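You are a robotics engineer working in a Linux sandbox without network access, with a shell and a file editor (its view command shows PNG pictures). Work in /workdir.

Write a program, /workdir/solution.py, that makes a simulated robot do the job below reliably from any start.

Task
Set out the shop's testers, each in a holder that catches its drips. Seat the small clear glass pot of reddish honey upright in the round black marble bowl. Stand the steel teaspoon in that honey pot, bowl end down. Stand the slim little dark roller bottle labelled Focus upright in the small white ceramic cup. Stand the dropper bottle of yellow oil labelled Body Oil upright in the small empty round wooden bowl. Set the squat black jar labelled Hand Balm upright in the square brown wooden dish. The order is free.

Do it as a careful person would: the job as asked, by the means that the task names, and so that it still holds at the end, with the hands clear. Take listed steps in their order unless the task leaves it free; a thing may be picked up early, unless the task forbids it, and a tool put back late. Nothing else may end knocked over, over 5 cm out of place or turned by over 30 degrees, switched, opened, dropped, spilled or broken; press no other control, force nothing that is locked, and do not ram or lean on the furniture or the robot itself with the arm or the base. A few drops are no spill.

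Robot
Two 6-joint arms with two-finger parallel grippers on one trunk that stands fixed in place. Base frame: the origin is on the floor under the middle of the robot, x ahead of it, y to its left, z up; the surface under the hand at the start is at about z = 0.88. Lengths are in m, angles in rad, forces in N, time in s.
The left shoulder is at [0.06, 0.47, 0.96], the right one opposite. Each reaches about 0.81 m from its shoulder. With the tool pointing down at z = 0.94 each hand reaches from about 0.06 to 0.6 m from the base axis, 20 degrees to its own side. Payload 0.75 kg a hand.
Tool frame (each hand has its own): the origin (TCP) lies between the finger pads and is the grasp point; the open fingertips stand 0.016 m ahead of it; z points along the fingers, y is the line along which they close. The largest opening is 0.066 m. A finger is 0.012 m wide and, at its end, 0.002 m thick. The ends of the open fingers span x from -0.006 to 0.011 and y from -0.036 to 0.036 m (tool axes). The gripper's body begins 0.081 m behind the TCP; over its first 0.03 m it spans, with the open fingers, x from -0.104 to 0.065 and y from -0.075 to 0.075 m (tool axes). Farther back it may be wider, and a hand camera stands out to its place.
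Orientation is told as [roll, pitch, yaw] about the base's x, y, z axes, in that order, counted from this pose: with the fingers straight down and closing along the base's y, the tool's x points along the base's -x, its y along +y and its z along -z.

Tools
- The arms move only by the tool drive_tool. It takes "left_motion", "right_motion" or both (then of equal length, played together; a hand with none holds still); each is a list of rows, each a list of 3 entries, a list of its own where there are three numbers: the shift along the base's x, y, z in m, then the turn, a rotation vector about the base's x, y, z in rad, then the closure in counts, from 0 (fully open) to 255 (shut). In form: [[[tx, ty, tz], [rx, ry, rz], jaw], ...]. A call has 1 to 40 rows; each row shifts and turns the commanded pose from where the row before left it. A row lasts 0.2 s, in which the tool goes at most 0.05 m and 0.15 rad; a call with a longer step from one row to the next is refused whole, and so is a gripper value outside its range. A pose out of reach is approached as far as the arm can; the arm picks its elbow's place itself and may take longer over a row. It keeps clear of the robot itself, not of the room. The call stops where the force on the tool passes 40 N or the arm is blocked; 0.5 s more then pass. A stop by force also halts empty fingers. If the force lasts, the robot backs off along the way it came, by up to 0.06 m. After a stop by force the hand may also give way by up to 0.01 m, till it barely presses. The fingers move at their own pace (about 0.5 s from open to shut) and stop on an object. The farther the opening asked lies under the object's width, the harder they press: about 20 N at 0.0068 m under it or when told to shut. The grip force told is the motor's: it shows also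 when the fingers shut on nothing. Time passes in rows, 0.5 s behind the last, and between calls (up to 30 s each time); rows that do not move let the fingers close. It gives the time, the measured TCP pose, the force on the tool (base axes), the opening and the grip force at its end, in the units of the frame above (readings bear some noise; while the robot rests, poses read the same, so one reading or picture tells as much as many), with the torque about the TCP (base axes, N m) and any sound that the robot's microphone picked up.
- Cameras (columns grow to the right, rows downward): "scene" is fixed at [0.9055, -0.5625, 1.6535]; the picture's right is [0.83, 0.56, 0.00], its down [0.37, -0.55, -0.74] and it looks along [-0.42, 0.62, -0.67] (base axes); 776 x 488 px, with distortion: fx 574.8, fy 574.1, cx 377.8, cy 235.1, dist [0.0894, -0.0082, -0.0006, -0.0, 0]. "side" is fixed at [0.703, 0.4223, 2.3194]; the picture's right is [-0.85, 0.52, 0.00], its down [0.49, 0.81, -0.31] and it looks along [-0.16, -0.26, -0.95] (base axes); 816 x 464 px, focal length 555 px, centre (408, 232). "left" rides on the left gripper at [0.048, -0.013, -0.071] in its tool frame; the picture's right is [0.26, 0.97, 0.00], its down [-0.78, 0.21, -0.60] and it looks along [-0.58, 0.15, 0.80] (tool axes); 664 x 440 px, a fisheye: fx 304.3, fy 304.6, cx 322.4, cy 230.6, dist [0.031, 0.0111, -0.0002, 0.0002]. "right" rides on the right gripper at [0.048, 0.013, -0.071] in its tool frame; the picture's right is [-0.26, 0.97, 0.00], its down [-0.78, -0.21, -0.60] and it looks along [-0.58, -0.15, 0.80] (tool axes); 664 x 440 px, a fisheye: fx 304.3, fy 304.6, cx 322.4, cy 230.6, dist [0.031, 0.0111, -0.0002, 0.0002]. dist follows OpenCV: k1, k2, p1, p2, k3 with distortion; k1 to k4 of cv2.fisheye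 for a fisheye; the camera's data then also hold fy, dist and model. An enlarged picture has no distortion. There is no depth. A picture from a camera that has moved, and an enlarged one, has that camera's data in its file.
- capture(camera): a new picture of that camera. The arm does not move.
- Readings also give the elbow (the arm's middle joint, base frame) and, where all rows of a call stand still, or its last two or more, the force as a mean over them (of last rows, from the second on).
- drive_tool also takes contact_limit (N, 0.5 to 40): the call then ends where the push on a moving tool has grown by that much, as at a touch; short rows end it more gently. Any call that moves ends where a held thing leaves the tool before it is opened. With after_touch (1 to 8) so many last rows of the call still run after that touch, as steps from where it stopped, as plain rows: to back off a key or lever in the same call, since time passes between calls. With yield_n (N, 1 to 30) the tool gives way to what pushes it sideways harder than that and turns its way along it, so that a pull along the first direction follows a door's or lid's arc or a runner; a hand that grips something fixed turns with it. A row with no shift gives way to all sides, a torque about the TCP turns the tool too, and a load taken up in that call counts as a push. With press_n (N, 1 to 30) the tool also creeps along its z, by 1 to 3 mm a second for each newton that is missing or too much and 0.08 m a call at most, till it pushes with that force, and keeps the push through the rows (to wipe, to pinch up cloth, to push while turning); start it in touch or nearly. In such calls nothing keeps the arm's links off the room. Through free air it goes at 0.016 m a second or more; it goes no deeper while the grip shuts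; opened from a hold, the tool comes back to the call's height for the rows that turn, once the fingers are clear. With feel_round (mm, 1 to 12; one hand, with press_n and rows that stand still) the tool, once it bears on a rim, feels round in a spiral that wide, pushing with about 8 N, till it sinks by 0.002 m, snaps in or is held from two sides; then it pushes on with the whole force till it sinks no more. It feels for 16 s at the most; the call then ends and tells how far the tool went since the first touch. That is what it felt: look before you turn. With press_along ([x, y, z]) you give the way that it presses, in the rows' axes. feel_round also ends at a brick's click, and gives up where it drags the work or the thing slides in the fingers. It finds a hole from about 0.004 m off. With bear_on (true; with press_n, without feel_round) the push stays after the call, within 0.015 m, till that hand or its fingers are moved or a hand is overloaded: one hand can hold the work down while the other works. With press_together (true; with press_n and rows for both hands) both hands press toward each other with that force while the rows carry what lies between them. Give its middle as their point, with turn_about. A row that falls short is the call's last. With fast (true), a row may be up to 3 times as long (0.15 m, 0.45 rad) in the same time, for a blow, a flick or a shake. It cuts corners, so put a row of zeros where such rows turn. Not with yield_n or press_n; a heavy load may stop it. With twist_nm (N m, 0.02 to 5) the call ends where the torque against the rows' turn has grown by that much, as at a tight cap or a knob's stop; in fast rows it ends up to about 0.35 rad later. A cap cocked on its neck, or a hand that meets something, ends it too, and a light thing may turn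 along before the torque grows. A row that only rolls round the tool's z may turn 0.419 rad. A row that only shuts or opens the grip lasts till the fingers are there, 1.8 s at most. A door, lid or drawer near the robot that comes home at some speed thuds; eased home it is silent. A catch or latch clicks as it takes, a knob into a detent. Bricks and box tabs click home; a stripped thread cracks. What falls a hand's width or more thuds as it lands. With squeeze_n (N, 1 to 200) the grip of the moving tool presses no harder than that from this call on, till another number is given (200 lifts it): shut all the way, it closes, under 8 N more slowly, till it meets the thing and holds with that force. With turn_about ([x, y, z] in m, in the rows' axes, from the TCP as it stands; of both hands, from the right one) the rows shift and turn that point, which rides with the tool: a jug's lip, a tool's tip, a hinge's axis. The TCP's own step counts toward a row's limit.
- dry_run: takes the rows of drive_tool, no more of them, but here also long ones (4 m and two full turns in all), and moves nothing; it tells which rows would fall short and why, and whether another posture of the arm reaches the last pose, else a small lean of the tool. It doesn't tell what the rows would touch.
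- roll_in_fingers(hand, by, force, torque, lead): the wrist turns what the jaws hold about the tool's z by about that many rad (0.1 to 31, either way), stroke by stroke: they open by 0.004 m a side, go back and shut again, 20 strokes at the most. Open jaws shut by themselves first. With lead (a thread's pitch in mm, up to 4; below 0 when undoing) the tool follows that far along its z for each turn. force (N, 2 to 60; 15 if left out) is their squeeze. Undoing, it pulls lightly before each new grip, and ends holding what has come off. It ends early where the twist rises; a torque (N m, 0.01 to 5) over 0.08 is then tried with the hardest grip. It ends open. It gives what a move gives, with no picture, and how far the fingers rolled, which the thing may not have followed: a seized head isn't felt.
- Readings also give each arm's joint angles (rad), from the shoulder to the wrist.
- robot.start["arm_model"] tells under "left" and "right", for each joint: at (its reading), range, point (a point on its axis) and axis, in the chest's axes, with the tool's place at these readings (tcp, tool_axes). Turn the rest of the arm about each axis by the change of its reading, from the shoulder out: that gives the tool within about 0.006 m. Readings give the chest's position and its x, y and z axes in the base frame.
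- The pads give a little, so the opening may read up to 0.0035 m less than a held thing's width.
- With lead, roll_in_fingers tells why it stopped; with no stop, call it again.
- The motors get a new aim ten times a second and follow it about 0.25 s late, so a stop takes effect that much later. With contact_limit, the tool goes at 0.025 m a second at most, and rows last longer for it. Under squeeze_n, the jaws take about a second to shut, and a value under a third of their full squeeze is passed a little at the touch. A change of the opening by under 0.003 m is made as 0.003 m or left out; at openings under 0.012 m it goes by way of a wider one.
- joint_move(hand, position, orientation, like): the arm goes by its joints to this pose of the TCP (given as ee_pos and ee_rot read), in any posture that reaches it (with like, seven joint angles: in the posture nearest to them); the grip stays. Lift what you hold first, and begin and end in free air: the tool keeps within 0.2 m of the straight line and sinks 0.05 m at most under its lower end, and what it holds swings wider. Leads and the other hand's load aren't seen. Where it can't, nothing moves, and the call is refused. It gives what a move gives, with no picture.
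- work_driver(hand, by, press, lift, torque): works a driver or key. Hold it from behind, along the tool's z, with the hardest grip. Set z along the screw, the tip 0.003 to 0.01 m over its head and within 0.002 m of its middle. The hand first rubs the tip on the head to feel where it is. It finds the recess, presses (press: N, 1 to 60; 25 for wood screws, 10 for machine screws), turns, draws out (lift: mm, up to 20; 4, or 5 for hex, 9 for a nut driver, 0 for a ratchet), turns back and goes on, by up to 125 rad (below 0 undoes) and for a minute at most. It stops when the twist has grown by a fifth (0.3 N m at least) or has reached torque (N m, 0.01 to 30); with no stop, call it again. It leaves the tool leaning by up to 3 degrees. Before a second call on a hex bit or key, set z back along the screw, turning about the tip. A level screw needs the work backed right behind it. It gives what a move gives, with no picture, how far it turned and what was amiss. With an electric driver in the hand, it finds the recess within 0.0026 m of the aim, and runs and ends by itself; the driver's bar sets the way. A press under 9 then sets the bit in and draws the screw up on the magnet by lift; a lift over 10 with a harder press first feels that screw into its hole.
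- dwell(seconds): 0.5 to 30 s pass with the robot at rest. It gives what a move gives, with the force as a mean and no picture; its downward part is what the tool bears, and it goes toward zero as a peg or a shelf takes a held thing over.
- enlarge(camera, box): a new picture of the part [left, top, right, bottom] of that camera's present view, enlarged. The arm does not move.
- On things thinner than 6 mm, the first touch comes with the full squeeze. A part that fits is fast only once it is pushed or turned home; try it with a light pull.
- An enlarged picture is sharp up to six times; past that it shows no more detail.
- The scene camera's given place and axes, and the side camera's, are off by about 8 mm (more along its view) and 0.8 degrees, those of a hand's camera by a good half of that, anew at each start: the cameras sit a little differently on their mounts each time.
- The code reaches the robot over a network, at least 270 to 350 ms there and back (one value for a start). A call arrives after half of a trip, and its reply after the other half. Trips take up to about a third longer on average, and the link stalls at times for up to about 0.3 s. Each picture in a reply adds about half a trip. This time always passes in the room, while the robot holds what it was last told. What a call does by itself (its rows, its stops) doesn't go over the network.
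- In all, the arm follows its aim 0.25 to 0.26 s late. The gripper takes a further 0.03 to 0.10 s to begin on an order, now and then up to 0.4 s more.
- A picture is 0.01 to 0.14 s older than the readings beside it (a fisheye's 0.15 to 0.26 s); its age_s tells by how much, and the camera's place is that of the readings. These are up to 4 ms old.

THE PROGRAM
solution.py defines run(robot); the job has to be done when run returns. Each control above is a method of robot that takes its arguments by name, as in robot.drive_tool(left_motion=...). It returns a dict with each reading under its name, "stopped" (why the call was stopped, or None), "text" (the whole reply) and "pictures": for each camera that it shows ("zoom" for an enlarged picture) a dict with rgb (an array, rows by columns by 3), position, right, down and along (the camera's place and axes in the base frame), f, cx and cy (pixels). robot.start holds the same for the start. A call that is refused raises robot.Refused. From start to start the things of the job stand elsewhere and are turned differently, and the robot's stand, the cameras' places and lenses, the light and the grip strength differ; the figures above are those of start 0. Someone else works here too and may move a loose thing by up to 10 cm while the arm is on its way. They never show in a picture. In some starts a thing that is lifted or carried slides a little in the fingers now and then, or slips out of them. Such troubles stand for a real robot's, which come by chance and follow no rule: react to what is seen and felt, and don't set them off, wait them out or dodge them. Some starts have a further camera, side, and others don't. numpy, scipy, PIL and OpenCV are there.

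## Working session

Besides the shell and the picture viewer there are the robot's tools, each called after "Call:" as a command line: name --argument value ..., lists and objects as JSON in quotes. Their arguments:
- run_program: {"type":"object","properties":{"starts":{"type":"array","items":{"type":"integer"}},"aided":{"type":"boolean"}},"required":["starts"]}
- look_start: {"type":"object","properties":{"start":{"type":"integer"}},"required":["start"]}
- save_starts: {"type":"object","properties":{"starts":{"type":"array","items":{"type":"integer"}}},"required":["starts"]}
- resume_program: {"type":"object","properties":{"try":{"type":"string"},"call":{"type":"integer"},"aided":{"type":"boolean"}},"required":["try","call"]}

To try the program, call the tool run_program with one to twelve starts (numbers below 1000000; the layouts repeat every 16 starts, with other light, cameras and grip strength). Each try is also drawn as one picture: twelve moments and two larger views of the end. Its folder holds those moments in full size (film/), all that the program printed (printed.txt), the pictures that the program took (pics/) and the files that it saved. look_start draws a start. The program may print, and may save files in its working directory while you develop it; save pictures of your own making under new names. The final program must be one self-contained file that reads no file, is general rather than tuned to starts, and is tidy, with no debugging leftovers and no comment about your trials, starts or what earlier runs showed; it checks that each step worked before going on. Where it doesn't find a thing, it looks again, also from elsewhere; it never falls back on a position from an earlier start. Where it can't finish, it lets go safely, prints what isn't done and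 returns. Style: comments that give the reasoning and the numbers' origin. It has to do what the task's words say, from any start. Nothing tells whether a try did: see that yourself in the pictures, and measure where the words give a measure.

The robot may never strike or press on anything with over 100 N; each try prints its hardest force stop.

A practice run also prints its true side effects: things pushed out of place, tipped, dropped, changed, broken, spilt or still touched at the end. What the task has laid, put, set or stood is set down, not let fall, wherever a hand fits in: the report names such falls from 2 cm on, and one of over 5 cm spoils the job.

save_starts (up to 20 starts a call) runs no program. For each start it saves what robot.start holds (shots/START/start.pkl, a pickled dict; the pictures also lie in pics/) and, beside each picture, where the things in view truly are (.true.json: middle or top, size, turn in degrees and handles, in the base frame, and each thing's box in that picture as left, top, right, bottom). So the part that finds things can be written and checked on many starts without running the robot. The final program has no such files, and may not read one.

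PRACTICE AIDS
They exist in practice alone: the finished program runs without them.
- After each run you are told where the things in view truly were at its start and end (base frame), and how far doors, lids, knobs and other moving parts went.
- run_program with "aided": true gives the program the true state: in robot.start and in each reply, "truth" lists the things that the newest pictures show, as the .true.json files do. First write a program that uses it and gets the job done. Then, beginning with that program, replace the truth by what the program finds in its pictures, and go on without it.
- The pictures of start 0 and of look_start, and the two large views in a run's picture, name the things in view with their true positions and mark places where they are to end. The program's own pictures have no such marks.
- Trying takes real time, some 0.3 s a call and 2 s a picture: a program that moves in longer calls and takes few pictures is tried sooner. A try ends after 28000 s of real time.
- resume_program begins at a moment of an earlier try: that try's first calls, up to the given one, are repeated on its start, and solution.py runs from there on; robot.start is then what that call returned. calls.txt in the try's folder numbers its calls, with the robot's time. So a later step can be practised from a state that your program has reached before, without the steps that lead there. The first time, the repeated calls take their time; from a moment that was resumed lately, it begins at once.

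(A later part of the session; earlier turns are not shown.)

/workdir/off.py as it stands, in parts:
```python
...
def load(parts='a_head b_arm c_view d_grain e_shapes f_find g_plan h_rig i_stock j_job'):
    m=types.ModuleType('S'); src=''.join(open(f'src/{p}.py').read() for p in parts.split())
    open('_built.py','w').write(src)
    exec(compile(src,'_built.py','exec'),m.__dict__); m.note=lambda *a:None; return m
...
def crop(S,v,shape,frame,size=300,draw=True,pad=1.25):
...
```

View /workdir/v/sh.png

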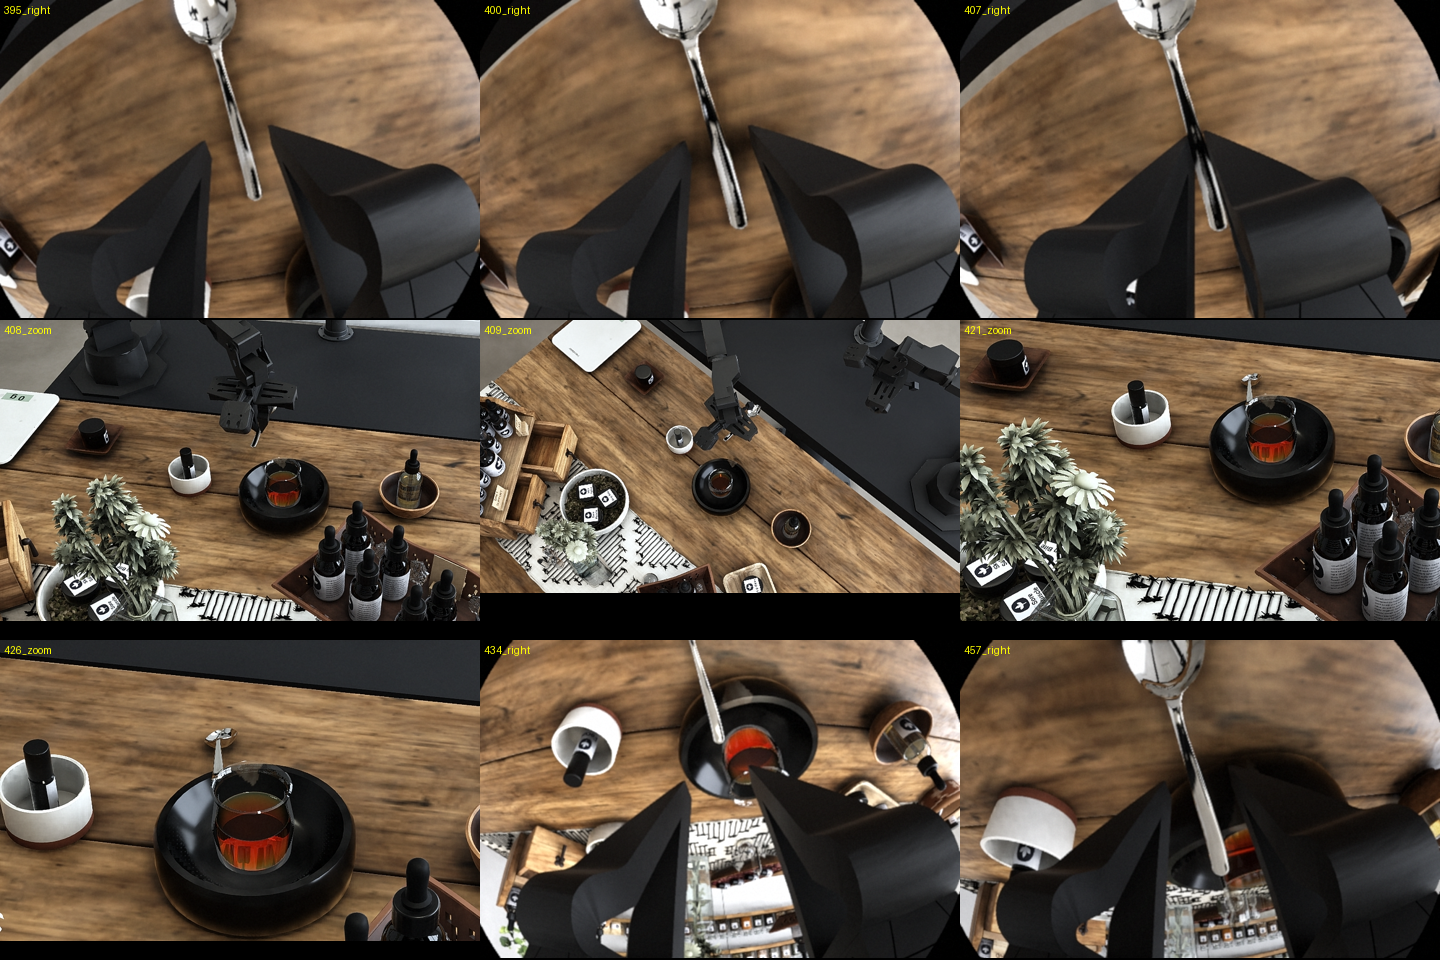

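Call:
run_program --starts '[68,69,70,71]'

```text
start 68: the program ran to its end; ended at 781 s after 491 calls; force stops 0; side effects: none; picture: runs/018_start68/film.png
truly, at the start (base frame, m): glass honey pot middle [0.364, 0.015, 0.914], turned 52.0 degrees; black marble bowl top [0.512, 0.056, 0.899], turned 69.0 degrees; roller bottle middle [0.33, -0.12, 0.909], turned -90.0 degrees; cup top [0.417, -0.146, 0.885], turned 96.0 degrees; dropper bottle middle [0.34, 0.13, 0.923], turned -90.0 degrees; small bowl top [0.385, 0.236, 0.887], turned -34.0 degrees; hand balm jar middle [0.31, -0.23, 0.899], turned -90.0 degrees; square wooden dish top [0.468, -0.35, 0.886], turned -11.0 degrees; teaspoon middle [0.271, -0.04, 0.887], turned -108.0 degrees; honey pot top [0.364, 0.015, 0.885], turned 52.0 degrees; carved pedestal tray middle [0.811, 0.241, 0.984], turned -120.0 degrees; small black cap middle [0.33, -0.12, 0.94], turned -90.0 degrees; dropper cap middle [0.34, 0.13, 0.944], turned -90.0 degrees; salve jar lid middle [0.31, -0.23, 0.915], turned -90.0 degrees; white ceramic cup middle [0.417, -0.146, 0.9], turned 96.0 degrees; small wooden bowl middle [0.385, 0.236, 0.901], turned -34.0 degrees
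truly, at the end (base frame, m): glass honey pot middle [0.512, 0.056, 0.933], turned 20.0 degrees; black marble bowl top [0.512, 0.056, 0.899], turned 69.0 degrees; roller bottle middle [0.416, -0.146, 0.914], turned -114.0 degrees; cup top [0.416, -0.146, 0.885], turned 96.0 degrees; dropper bottle middle [0.384, 0.236, 0.93], turned -64.0 degrees; small bowl top [0.385, 0.236, 0.887], turned -34.0 degrees; hand balm jar middle [0.468, -0.35, 0.905], turned -117.0 degrees; square wooden dish top [0.468, -0.35, 0.886], turned -11.0 degrees; teaspoon middle [0.53, 0.067, 0.959], turned -147.0 degrees; honey pot top [0.512, 0.056, 0.904], turned 20.0 degrees; carved pedestal tray middle [0.811, 0.241, 0.984], turned -120.0 degrees; dropper cap middle [0.384, 0.236, 0.951], turned -64.0 degrees; small black cap middle [0.416, -0.146, 0.945], turned -114.0 degrees; small wooden bowl middle [0.385, 0.236, 0.901], turned -34.0 degrees; white ceramic cup middle [0.416, -0.146, 0.9], turned 96.0 degrees; salve jar lid middle [0.468, -0.35, 0.921], turned -117.0 degrees
truly, parts that move: right pine drawer slides from 0 (shut) to 100 (open) mm: 90 at the start, 90 to 90 on the way, 90 at the end
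Looking again: the Focus roller has slid in the fingers.
All five testers stand in their holders.

start 69: the program ran to its end; ended at 761 s after 481 calls; force stops 0; side effects: none; picture: runs/018_start69/film.png
truly, at the start (base frame, m): glass honey pot middle [0.337, 0.05, 0.914], turned -22.0 degrees; black marble bowl top [0.493, 0.047, 0.899], turned 43.0 degrees; roller bottle middle [0.33, -0.12, 0.909], turned -90.0 degrees; cup top [0.464, -0.153, 0.885], turned 8.0 degrees; dropper bottle middle [0.34, 0.13, 0.923], turned -90.0 degrees; small bowl top [0.378, 0.251, 0.887], turned 22.0 degrees; hand balm jar middle [0.31, -0.23, 0.899], turned -90.0 degrees; square wooden dish top [0.428, -0.275, 0.886], turned -55.0 degrees; teaspoon middle [0.261, -0.023, 0.887], turned 95.0 degrees; honey pot top [0.337, 0.05, 0.885], turned -22.0 degrees; carved pedestal tray middle [0.811, 0.241, 0.984], turned -120.0 degrees; dropper cap middle [0.34, 0.13, 0.944], turned -90.0 degrees; small black cap middle [0.33, -0.12, 0.94], turned -90.0 degrees; salve jar lid middle [0.31, -0.23, 0.915], turned -90.0 degrees; small wooden bowl middle [0.378, 0.251, 0.901], turned 22.0 degrees; white ceramic cup middle [0.464, -0.153, 0.9], turned 8.0 degrees
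truly, at the end (base frame, m): glass honey pot middle [0.494, 0.047, 0.933], turned -10.0 degrees; black marble bowl top [0.493, 0.047, 0.899], turned 43.0 degrees; roller bottle middle [0.463, -0.154, 0.914], turned -122.0 degrees; cup top [0.464, -0.153, 0.885], turned 8.0 degrees; dropper bottle middle [0.377, 0.252, 0.93], turned -73.0 degrees; small bowl top [0.378, 0.251, 0.887], turned 22.0 degrees; hand balm jar middle [0.428, -0.275, 0.905], turned -106.0 degrees; square wooden dish top [0.428, -0.275, 0.886], turned -55.0 degrees; teaspoon middle [0.515, 0.043, 0.959], turned 164.0 degrees; honey pot top [0.494, 0.047, 0.904], turned -10.0 degrees; carved pedestal tray middle [0.811, 0.241, 0.984], turned -120.0 degrees; dropper cap middle [0.377, 0.252, 0.951], turned -73.0 degrees; small wooden bowl middle [0.378, 0.251, 0.901], turned 22.0 degrees; salve jar lid middle [0.428, -0.275, 0.921], turned -106.0 degrees; small black cap middle [0.463, -0.154, 0.945], turned -122.0 degrees; square wooden dish middle [0.428, -0.275, 0.89], turned -55.0 degrees
Looking again: the honey pot has slid in the fingers.
All five testers stand in their holders.

start 70: the program ran to its end; ended at 634 s after 421 calls; force stops 0; side effects: none; picture: runs/018_start70/film.png
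truly, at the start (base frame, m): glass honey pot middle [0.362, 0.04, 0.914], turned -134.0 degrees; black marble bowl top [0.513, 0.009, 0.899], turned 165.0 degrees; roller bottle middle [0.33, -0.12, 0.909], turned -90.0 degrees; cup top [0.439, -0.158, 0.885], turned -6.0 degrees; dropper bottle middle [0.34, 0.13, 0.923], turned -90.0 degrees; small bowl top [0.429, 0.263, 0.887], turned -58.0 degrees; hand balm jar middle [0.31, -0.23, 0.899], turned -90.0 degrees; square wooden dish top [0.398, -0.392, 0.886], turned -97.0 degrees; teaspoon middle [0.269, 0.018, 0.887], turned -92.0 degrees; honey pot top [0.362, 0.04, 0.885], turned -134.0 degrees; carved pedestal tray middle [0.811, 0.241, 0.984], turned -120.0 degrees; dropper cap middle [0.34, 0.13, 0.944], turned -90.0 degrees; small black cap middle [0.33, -0.12, 0.94], turned -90.0 degrees; salve jar lid middle [0.31, -0.23, 0.915], turned -90.0 degrees; white ceramic cup middle [0.439, -0.158, 0.9], turned -6.0 degrees; small wooden bowl middle [0.429, 0.263, 0.901], turned -58.0 degrees
truly, at the end (base frame, m): glass honey pot middle [0.513, 0.009, 0.933], turned -147.0 degrees; black marble bowl top [0.513, 0.009, 0.899], turned 165.0 degrees; roller bottle middle [0.437, -0.156, 0.914], turned -103.0 degrees; cup top [0.439, -0.158, 0.885], turned -6.0 degrees; dropper bottle middle [0.429, 0.263, 0.93], turned -68.0 degrees; small bowl top [0.429, 0.263, 0.887], turned -58.0 degrees; hand balm jar middle [0.397, -0.392, 0.905], turned -120.0 degrees; square wooden dish top [0.398, -0.392, 0.886], turned -97.0 degrees; teaspoon middle [0.529, -0.006, 0.959], turned 136.0 degrees; honey pot top [0.513, 0.009, 0.904], turned -147.0 degrees; carved pedestal tray middle [0.811, 0.241, 0.984],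 turned -120.0 degrees; dropper cap middle [0.429, 0.263, 0.951], turned -68.0 degrees; small black cap middle [0.437, -0.156, 0.945], turned -103.0 degrees; small wooden bowl middle [0.429, 0.263, 0.901], turned -58.0 degrees; salve jar lid middle [0.397, -0.392, 0.921], turned -120.0 degrees; white ceramic cup middle [0.439, -0.158, 0.9], turned -6.0 degrees
All five testers stand in their holders.

start 71: the program ran to its end; ended at 673 s after 428 calls; force stops 0; side effects: none; picture: runs/018_start71/film.png
truly, at the start (base frame, m): glass honey pot middle [0.359, 0.029, 0.914], turned 50.0 degrees; black marble bowl top [0.499, 0.064, 0.899], turned 100.0 degrees; roller bottle middle [0.33, -0.12, 0.909], turned -90.0 degrees; cup top [0.469, -0.127, 0.885], turned -179.0 degrees; dropper bottle middle [0.34, 0.13, 0.923], turned -90.0 degrees; small bowl top [0.412, 0.272, 0.887], turned -153.0 degrees; hand balm jar middle [0.31, -0.23, 0.899], turned -90.0 degrees; square wooden dish top [0.469, -0.258, 0.886], turned 143.0 degrees; teaspoon middle [0.278, -0.048, 0.887], turned 80.0 degrees; honey pot top [0.359, 0.029, 0.885], turned 50.0 degrees; carved pedestal tray middle [0.811, 0.241, 0.984], turned -120.0 degrees; dropper cap middle [0.34, 0.13, 0.944], turned -90.0 degrees; small black cap middle [0.33, -0.12, 0.94], turned -90.0 degrees; salve jar lid middle [0.31, -0.23, 0.915], turned -90.0 degrees; white ceramic cup middle [0.469, -0.127, 0.9], turned -179.0 degrees; square wooden dish middle [0.469, -0.258, 0.89], turned 143.0 degrees
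truly, at the end (base frame, m): glass honey pot middle [0.498, 0.064, 0.933], turned -7.0 degrees; black marble bowl top [0.499, 0.064, 0.899], turned 100.0 degrees; roller bottle middle [0.47, -0.126, 0.914], turned -107.0 degrees; cup top [0.469, -0.127, 0.885], turned -179.0 degrees; dropper bottle middle [0.411, 0.272, 0.93], turned -68.0 degrees; small bowl top [0.412, 0.272, 0.887], turned -153.0 degrees; hand balm jar middle [0.469, -0.259, 0.905], turned -106.0 degrees; square wooden dish top [0.469, -0.258, 0.886], turned 143.0 degrees; teaspoon middle [0.508, 0.082, 0.959], turned -116.0 degrees; honey pot top [0.498, 0.064, 0.904], turned -7.0 degrees; carved pedestal tray middle [0.811, 0.241, 0.984], turned -120.0 degrees; dropper cap middle [0.411, 0.272, 0.951], turned -68.0 degrees; small wooden bowl middle [0.412, 0.272, 0.901], turned -153.0 degrees; small black cap middle [0.47, -0.126, 0.945], turned -107.0 degrees; salve jar lid middle [0.469, -0.259, 0.921], turned -106.0 degrees; white ceramic cup middle [0.469, -0.127, 0.9], turned -179.0 degrees
All five testers stand in their holders.
```

```bash
cd /workdir && cmp solution.py final_solution.py && cmp solution.py runs/017_start66/solution.py && echo same; grep -n -i -E "open\(|pickle|truth|imwrite|imread|np\.load|np\.save|trial|practice|earlier|debug|TODO|start [0-9]|\bruns?\b" solution.py; echo ---; grep -n "print(" solution.py; echo ---; grep -n -E "^\s*#|  # " solution.py | grep -v -- "-----" | cut -c1-150 | head -150
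```

```text
same
465:                # The grain runs along y, so a patch is placed twice as well in x.
596:    """Both edges of a flat piece that runs along x, given as (x, half width, height)."""
692:    """How many pixels each place lies inside a convex polygon that runs clockwise on screen."""
1741:def run(robot):
---
1738:                print(f"Looking again: {trouble}.")
1746:        print(f"Giving up: {trouble}.")
1750:        print(f"Not done: the {tester} {state} the {holder}.")
1752:        print("All five testers stand in their holders.")
---
24:TABLE_Z = 0.88                            # from the robot's description; calibration refines it
25:WORK_AREA = (0.22, 0.70, -0.56, 0.46)     # x and y limits of what the hands can reach on the table
26:SIDES = {"left": 1, "right": -1}          # sign of y on each arm's own side
34:# Geometry
120:# Arms
124:# The 10 mm wide fingertips lie 3.5 mm off the tool's axis (measured in the hand cameras).  The
125:# fingers converge toward their ends, so they pinch just behind these.
127:# The joints are soft and have friction (waist to wrist, measured with the wrist 0.4 m out).  Each
128:# rests SAG beyond its command, and moves only once the command leads it by PLAY more.  At the
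129:# shoulder, a change of direction would otherwise cost the hand 15 mm of its way.
153:    # Sections of a finger (mm): its x limits, its y limits from the jaw's face, and its z.
177:        self.strain = np.zeros(6)             # where the command stands in each play, -1 to 1
179:        self.mount = self.given_mount         # true place of the camera in the tool frame
180:        self.offsets = np.zeros(6)            # true joint angles less those that are read
181:        self.trim = np.eye(4)                 # what the latest picture adds to that model
260:# Pictures
263:USUAL_WOOD = (4.75, 0.24, 0.30)           # the table's tone, for pictures that show none of it
290:            # The fixed cameras' tangential terms stay under a pixel and are left out.
339:        bare = self.wood & (self.without([table]) < self.without([]))     # the floor is beige too
344:        # Shade and sheen change the wood's redness by 0.62 of its yellowness; brown is redder.
370:# The table's grain as a map
394:    # The mapping is smooth, so every 4th cell is projected and the rest interpolated.
401:    # Seen at under 18 degrees the grain is smeared out.
407:    # A band of 1 to 3.5 mm drops noise, shadows and sheen; its strength is then evened out.
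451:        passes = [(16, 10, 2 * MM), (12, 4, MM)]      # half patch, search, tolerance
465:                # The grain runs along y, so a patch is placed twice as well in x.
472:        if agree.sum() < max(15, 0.22 * len(agree)):  # by chance, 6 in 100 would agree
497:# Outline of the end of an open finger as its own camera sees it: up the outer edge, across the
498:# tip and back down the inner edge (tool frame, mm; fitted to pictures at several openings).
519:    # The fingers are dark grey; the background is brown or bright in most of the views.
523:    steps = np.arange(-11, 12) * MM                   # over three times the mount's usual error
564:        # Matches in one picture share their errors, so each counts as if it were 2 mm off.
579:# The things' shapes (mm, from the foot's middle; measured in enlarged pictures)
608:        self.rims = list(rims)                # rings that show from above while it stands
609:        self.seams = list(seams)              # rings whose near halves show while it lies
610:        self.symmetry = symmetry              # the turn after which it looks the same; 0 if round
611:        self.floor = floor * MM               # height of a vessel's inner floor
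612:        self.mouth = np.array(mouth) * MM     # inner radius and height of its rim
618:        # How it rests on the table: as it is laid out, and after a fall.
627:OVERTURNED = turn_y(3 * DEG) @ np.diag([1, -1, -1])   # the spoon then rests on its neck and tip
660:# A free spot of the table, where a thing can be set down for a while, is a holder with no rim.
668:        self.frame = frame                    # its last known pose
669:        self.lost = frame is None             # it is not seen there
670:        self.seated = False                   # it is in its holder
671:        self.handled = False                  # a hand has touched it
672:        self.fell = False                     # it has slipped out and not been set down since
737:        # Where two parts of one colour meet there is no line.
747:# Finding and measuring things
821:            # The slight pull toward the middle keeps what the views do not show as it was.
838:        # Each freedom gains up to 0.05 by fitting to noise alone.
855:            edges /= 0.7                      # clear glass shows that much of an opaque outline
857:                return edges                  # over the black bowl the honey loses its colour
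899:                # What is hidden counts a little against it, or every known thing would be a peak.
910:            # Colour alone may not tell which way a thing points, so every likely way is kept.
964:# Planning
972:        self.pinches = np.array(pinches) * MM  # the first is the best; the others serve at need
974:        self.opening = opening * MM           # of the jaws, to take it and to let it go
982:# Bottles are held by the body, above their centre of mass and so high that the fingertips stay
983:# about level with the holder's rim.  The jaws open so little that they cannot wedge in the
984:# holder.  The spoon's grip leaves 89 mm of it to reach down the 61 mm deep pot.
993:Plan = namedtuple("Plan", "target laid pinch opening")    # laid: set down lying, not standing
994:LEAST_GAP = 4 * MM                        # between hand and things: four times the usual error
995:MOVING_GAP = 14 * MM                      # the soft joints stray by half of this on the move
996:SLIDE = 21 * MM                           # a held thing may suddenly hang lower by 15 to 20 mm
998:ROOMY = 12                                # a plan that costs less has nothing marginal in it
999:SPOON_LEANS = np.array([10, 17, 24]) * DEG            # short of resting on the pot's lip
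1048:        # It rises a step early, sinks a step late and does not dip in between.
1088:        # Facing straight out from the shoulder, the waist rests and the jaws keep their line.
1120:            # A leaning thing has its middle, not its foot, over the floor's middle.
1129:        # A lying bottle is best taken again with its head toward the shoulder.
1149:        # A low way is the safer one.
1165:                    # At 30 degrees the hand hides least of a standing thing.
1209:# Moving and looking
1212:# Aims of the left arm for looking over the table: x, y, z, yaw from its bearing, tilt.  They are
1213:# over 0.17 m up, which clears the tallest tester, and move every joint.  The right arm's are
1214:# mirrored.
1218:PARKING_AIM = np.array([0.12, 0.20, 1.10, 0, 0])      # off the table, out of the other arm's way
1294:            # The height matters least, and a small change of it is the hardest to make.
1311:        # Left pressing, the hand would sink into the holder as soon as the jaws let go.
1398:# Keeping track of the things
1401:# Levels of a match's quality: an empty place gives under GONE and a likeness under FOUND.  A thing
1402:# that has shifted by part of its width may still give nearly CLEAR at its old place.
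1404:NEAR = 0.13                               # someone may move a thing by up to 0.1 m
1487:                found.append((merit - 0.15, frame, False))     # more freedom fits noise better
1489:                # Steel behind glass shows faintly.  An upright bottle, seen from one side, is much
1490:                # like one that leans that way.
1500:# The job
1503:CRUISING_Z = TABLE_Z + 0.145              # over the tallest tester standing in its holder
1504:DESCENT = 30 * MM                         # the most that a hand sinks between two looks
1505:SHUT = 0.5 * MM                           # empty jaws read 0, the spoon's thin way reads 1.8 mm
1506:TRIES = 6                                 # for each tester
1514:        self.plan = None                      # of the errand in hand
1515:        self.held = None                      # the thing in the hand
1516:        self.arm = None                       # the arm that holds it
1517:        self.grip = None                      # its pose in the tool frame
1518:        self.grip_seen = True                 # the last pictures bore that pose out
1519:        self.putting_back = False             # it is on its way back to the table
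1548:            # The hands look from elsewhere, high enough to clear the spoon standing in the pot.
1567:        # Behind the pot's glass and honey, the spoon's outline cannot be trusted.
1573:            # Mirror steel before a busy ground scores as little as 0.2, a wrong pose about 0.1.
1609:        # The jaws close slowly, so that the first finger to touch does not knock the thing over.
1610:        # The last step is a long one: near shut, a short one may be left out and the grip is weak.
1618:        self.grip[1, 3] -= apply(self.grip, self.plan.pinch)[1]       # the jaws centre it
1652:                # No push makes up for a shortfall here: the thing may have slid onto the floor.
1660:        # Pressed on, the leaning spoon would swing in the fingers and push the pot aside.
1693:            # It has fallen, and may even stand between the fingers: they leave as if it did.
1709:            # With no way to a free spot, it is lowered where it is till it rests on something.
1735:                # The last errand, like one that has failed, is followed by a look at everything.
```

```bash
cd /workdir && python - <<'E'
from PIL import Image, ImageDraw
import glob, json, numpy as np, os
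pots={56:(.501,.048),57:(.462,.055),58:(.489,.033),59:(.551,-.05),60:(.543,.038),61:(.499,-.002),62:(.491,.009),63:(.555,-.068),64:(.48,.055),65:(.61,.136),66:(.477,.01),67:(.512,-.007),68:(.512,.056),69:(.494,.047),70:(.513,.009),71:(.498,.064)}
W,H=340,280
im=Image.new('RGB',(W*4,H*4))
for i,(s,xy) in enumerate(pots.items()):
    d=glob.glob(f'runs/01[678]_start{s}')[0]
    files=sorted(glob.glob(d+'/pics/*_zoom.json'),key=lambda f:int(os.path.basename(f).split('_')[0]))[-6:]
    best=None
    for f in files:
        j=json.load(open(f))
        p=np.array([*xy,0.945])-np.array(j['position'])
        z=p@np.array(j['along']); u=j['cx']+j['f']*(p@np.array(j['right']))/z; v=j['cy']+j['f']*(p@np.array(j['down']))/z
        a=Image.open(f[:-5]+'.png')
        m=min(u,v,a.size[0]-u,a.size[1]-v)*z/j['f']
        sc=min(m,0.07)*20+j['along'][2]
        if m>0 and (best is None or sc>=best[0]-1e-6): best=(sc,a,u,v,j['f']/z)
    _,a,u,v,k=best
    c=a.convert('RGB').crop((int(u-.11*k),int(v-.09*k),int(u+.11*k),int(v+.09*k))).resize((W,H),Image.LANCZOS)
    ImageDraw.Draw(c).text((4,4),str(s),fill=(255,255,0))
    im.paste(c,((i%4)*W,(i//4)*H))
im.save('v/sh.png')
E
```

```text
(no output)
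```

View /workdir/v/sh.png

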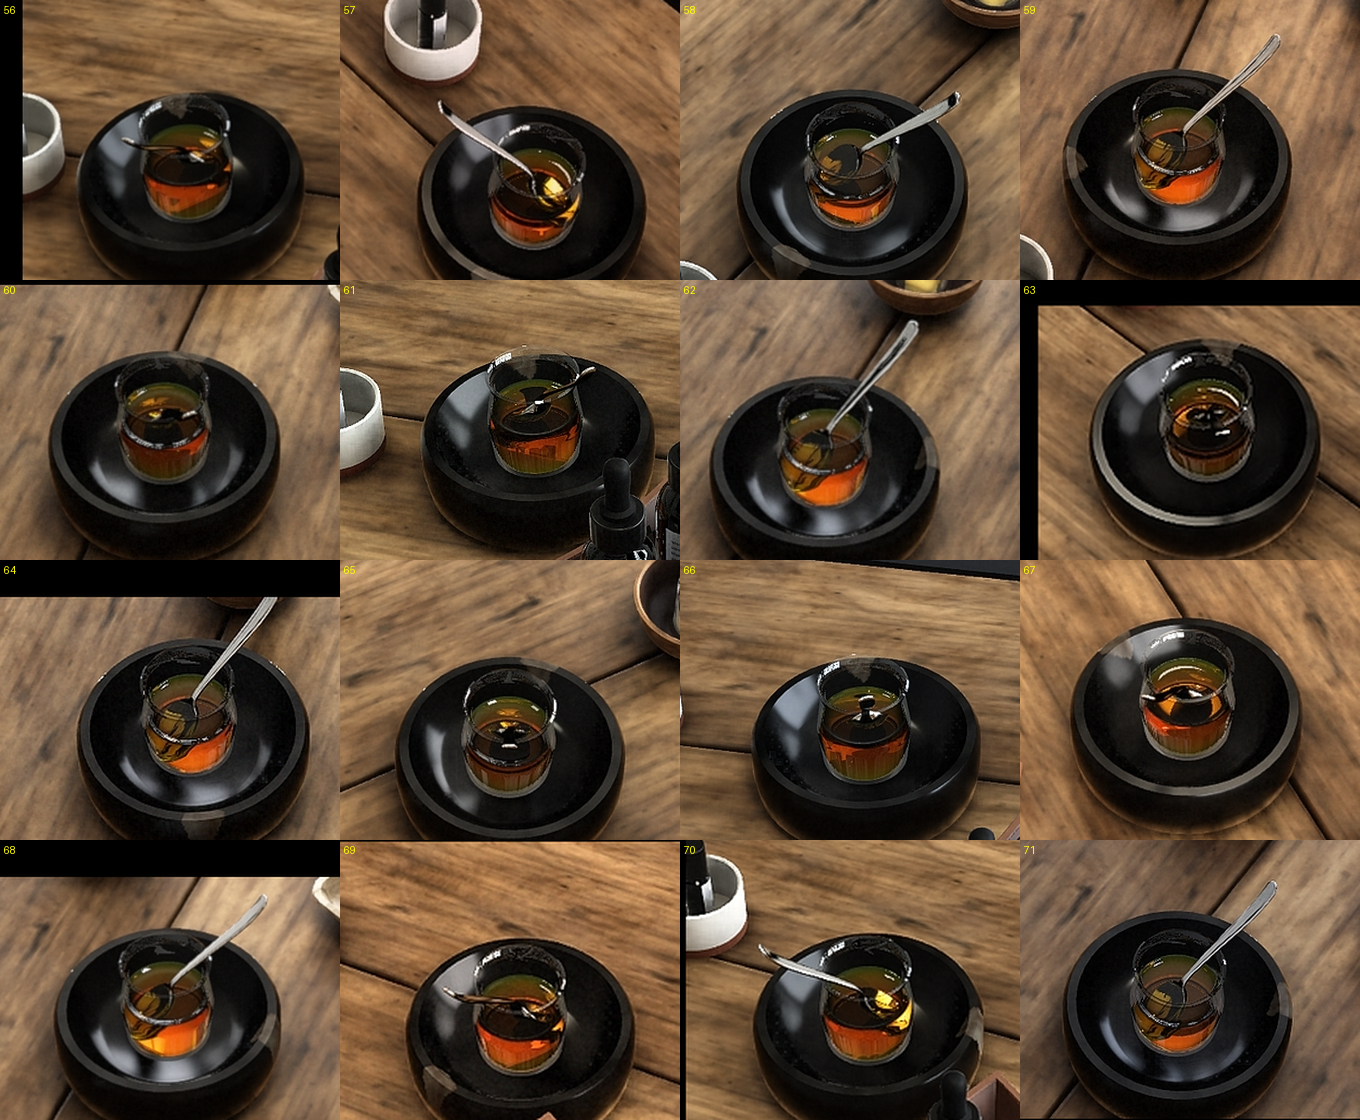

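```bash
cd /workdir && python - <<'E'
from PIL import Image, ImageDraw
import glob, os
W,H=498,330
im=Image.new('RGB',(W*3,H*2))
for i,s in enumerate([60,63,65,66,67,56]):
    d=glob.glob(f'runs/01[678]_start{s}')[0]
    f=sorted(glob.glob(d+'/pics/*_left.png')+glob.glob(d+'/pics/*_right.png'),key=lambda f:int(os.path.basename(f).split('_')[0]))[-1]
    c=Image.open(f).convert('RGB').resize((W,H),Image.LANCZOS)
    ImageDraw.Draw(c).text((4,4),f'{s} {os.path.basename(f)}',fill=(255,255,0))
    im.paste(c,((i%3)*W,(i//3)*H))
im.save('v/sh.png')
E
```

```text
(no output)
```

View /workdir/v/sh.png

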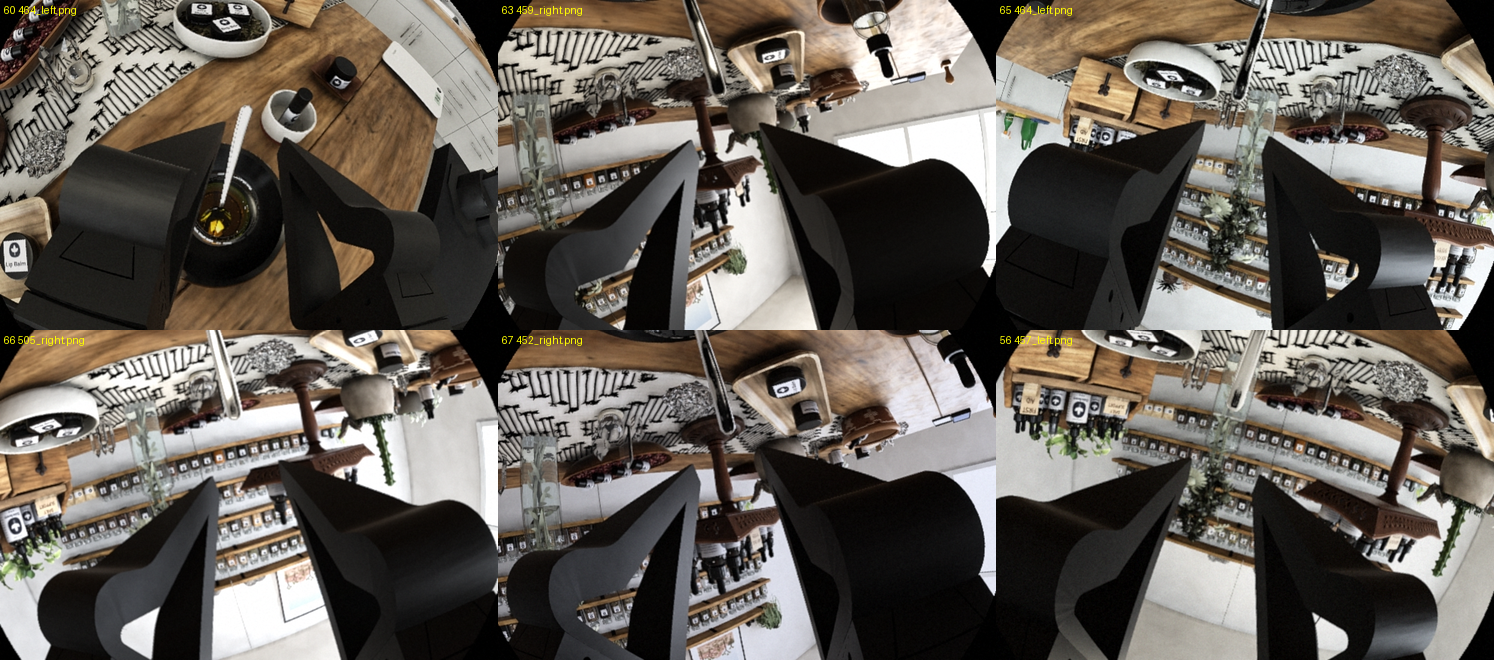

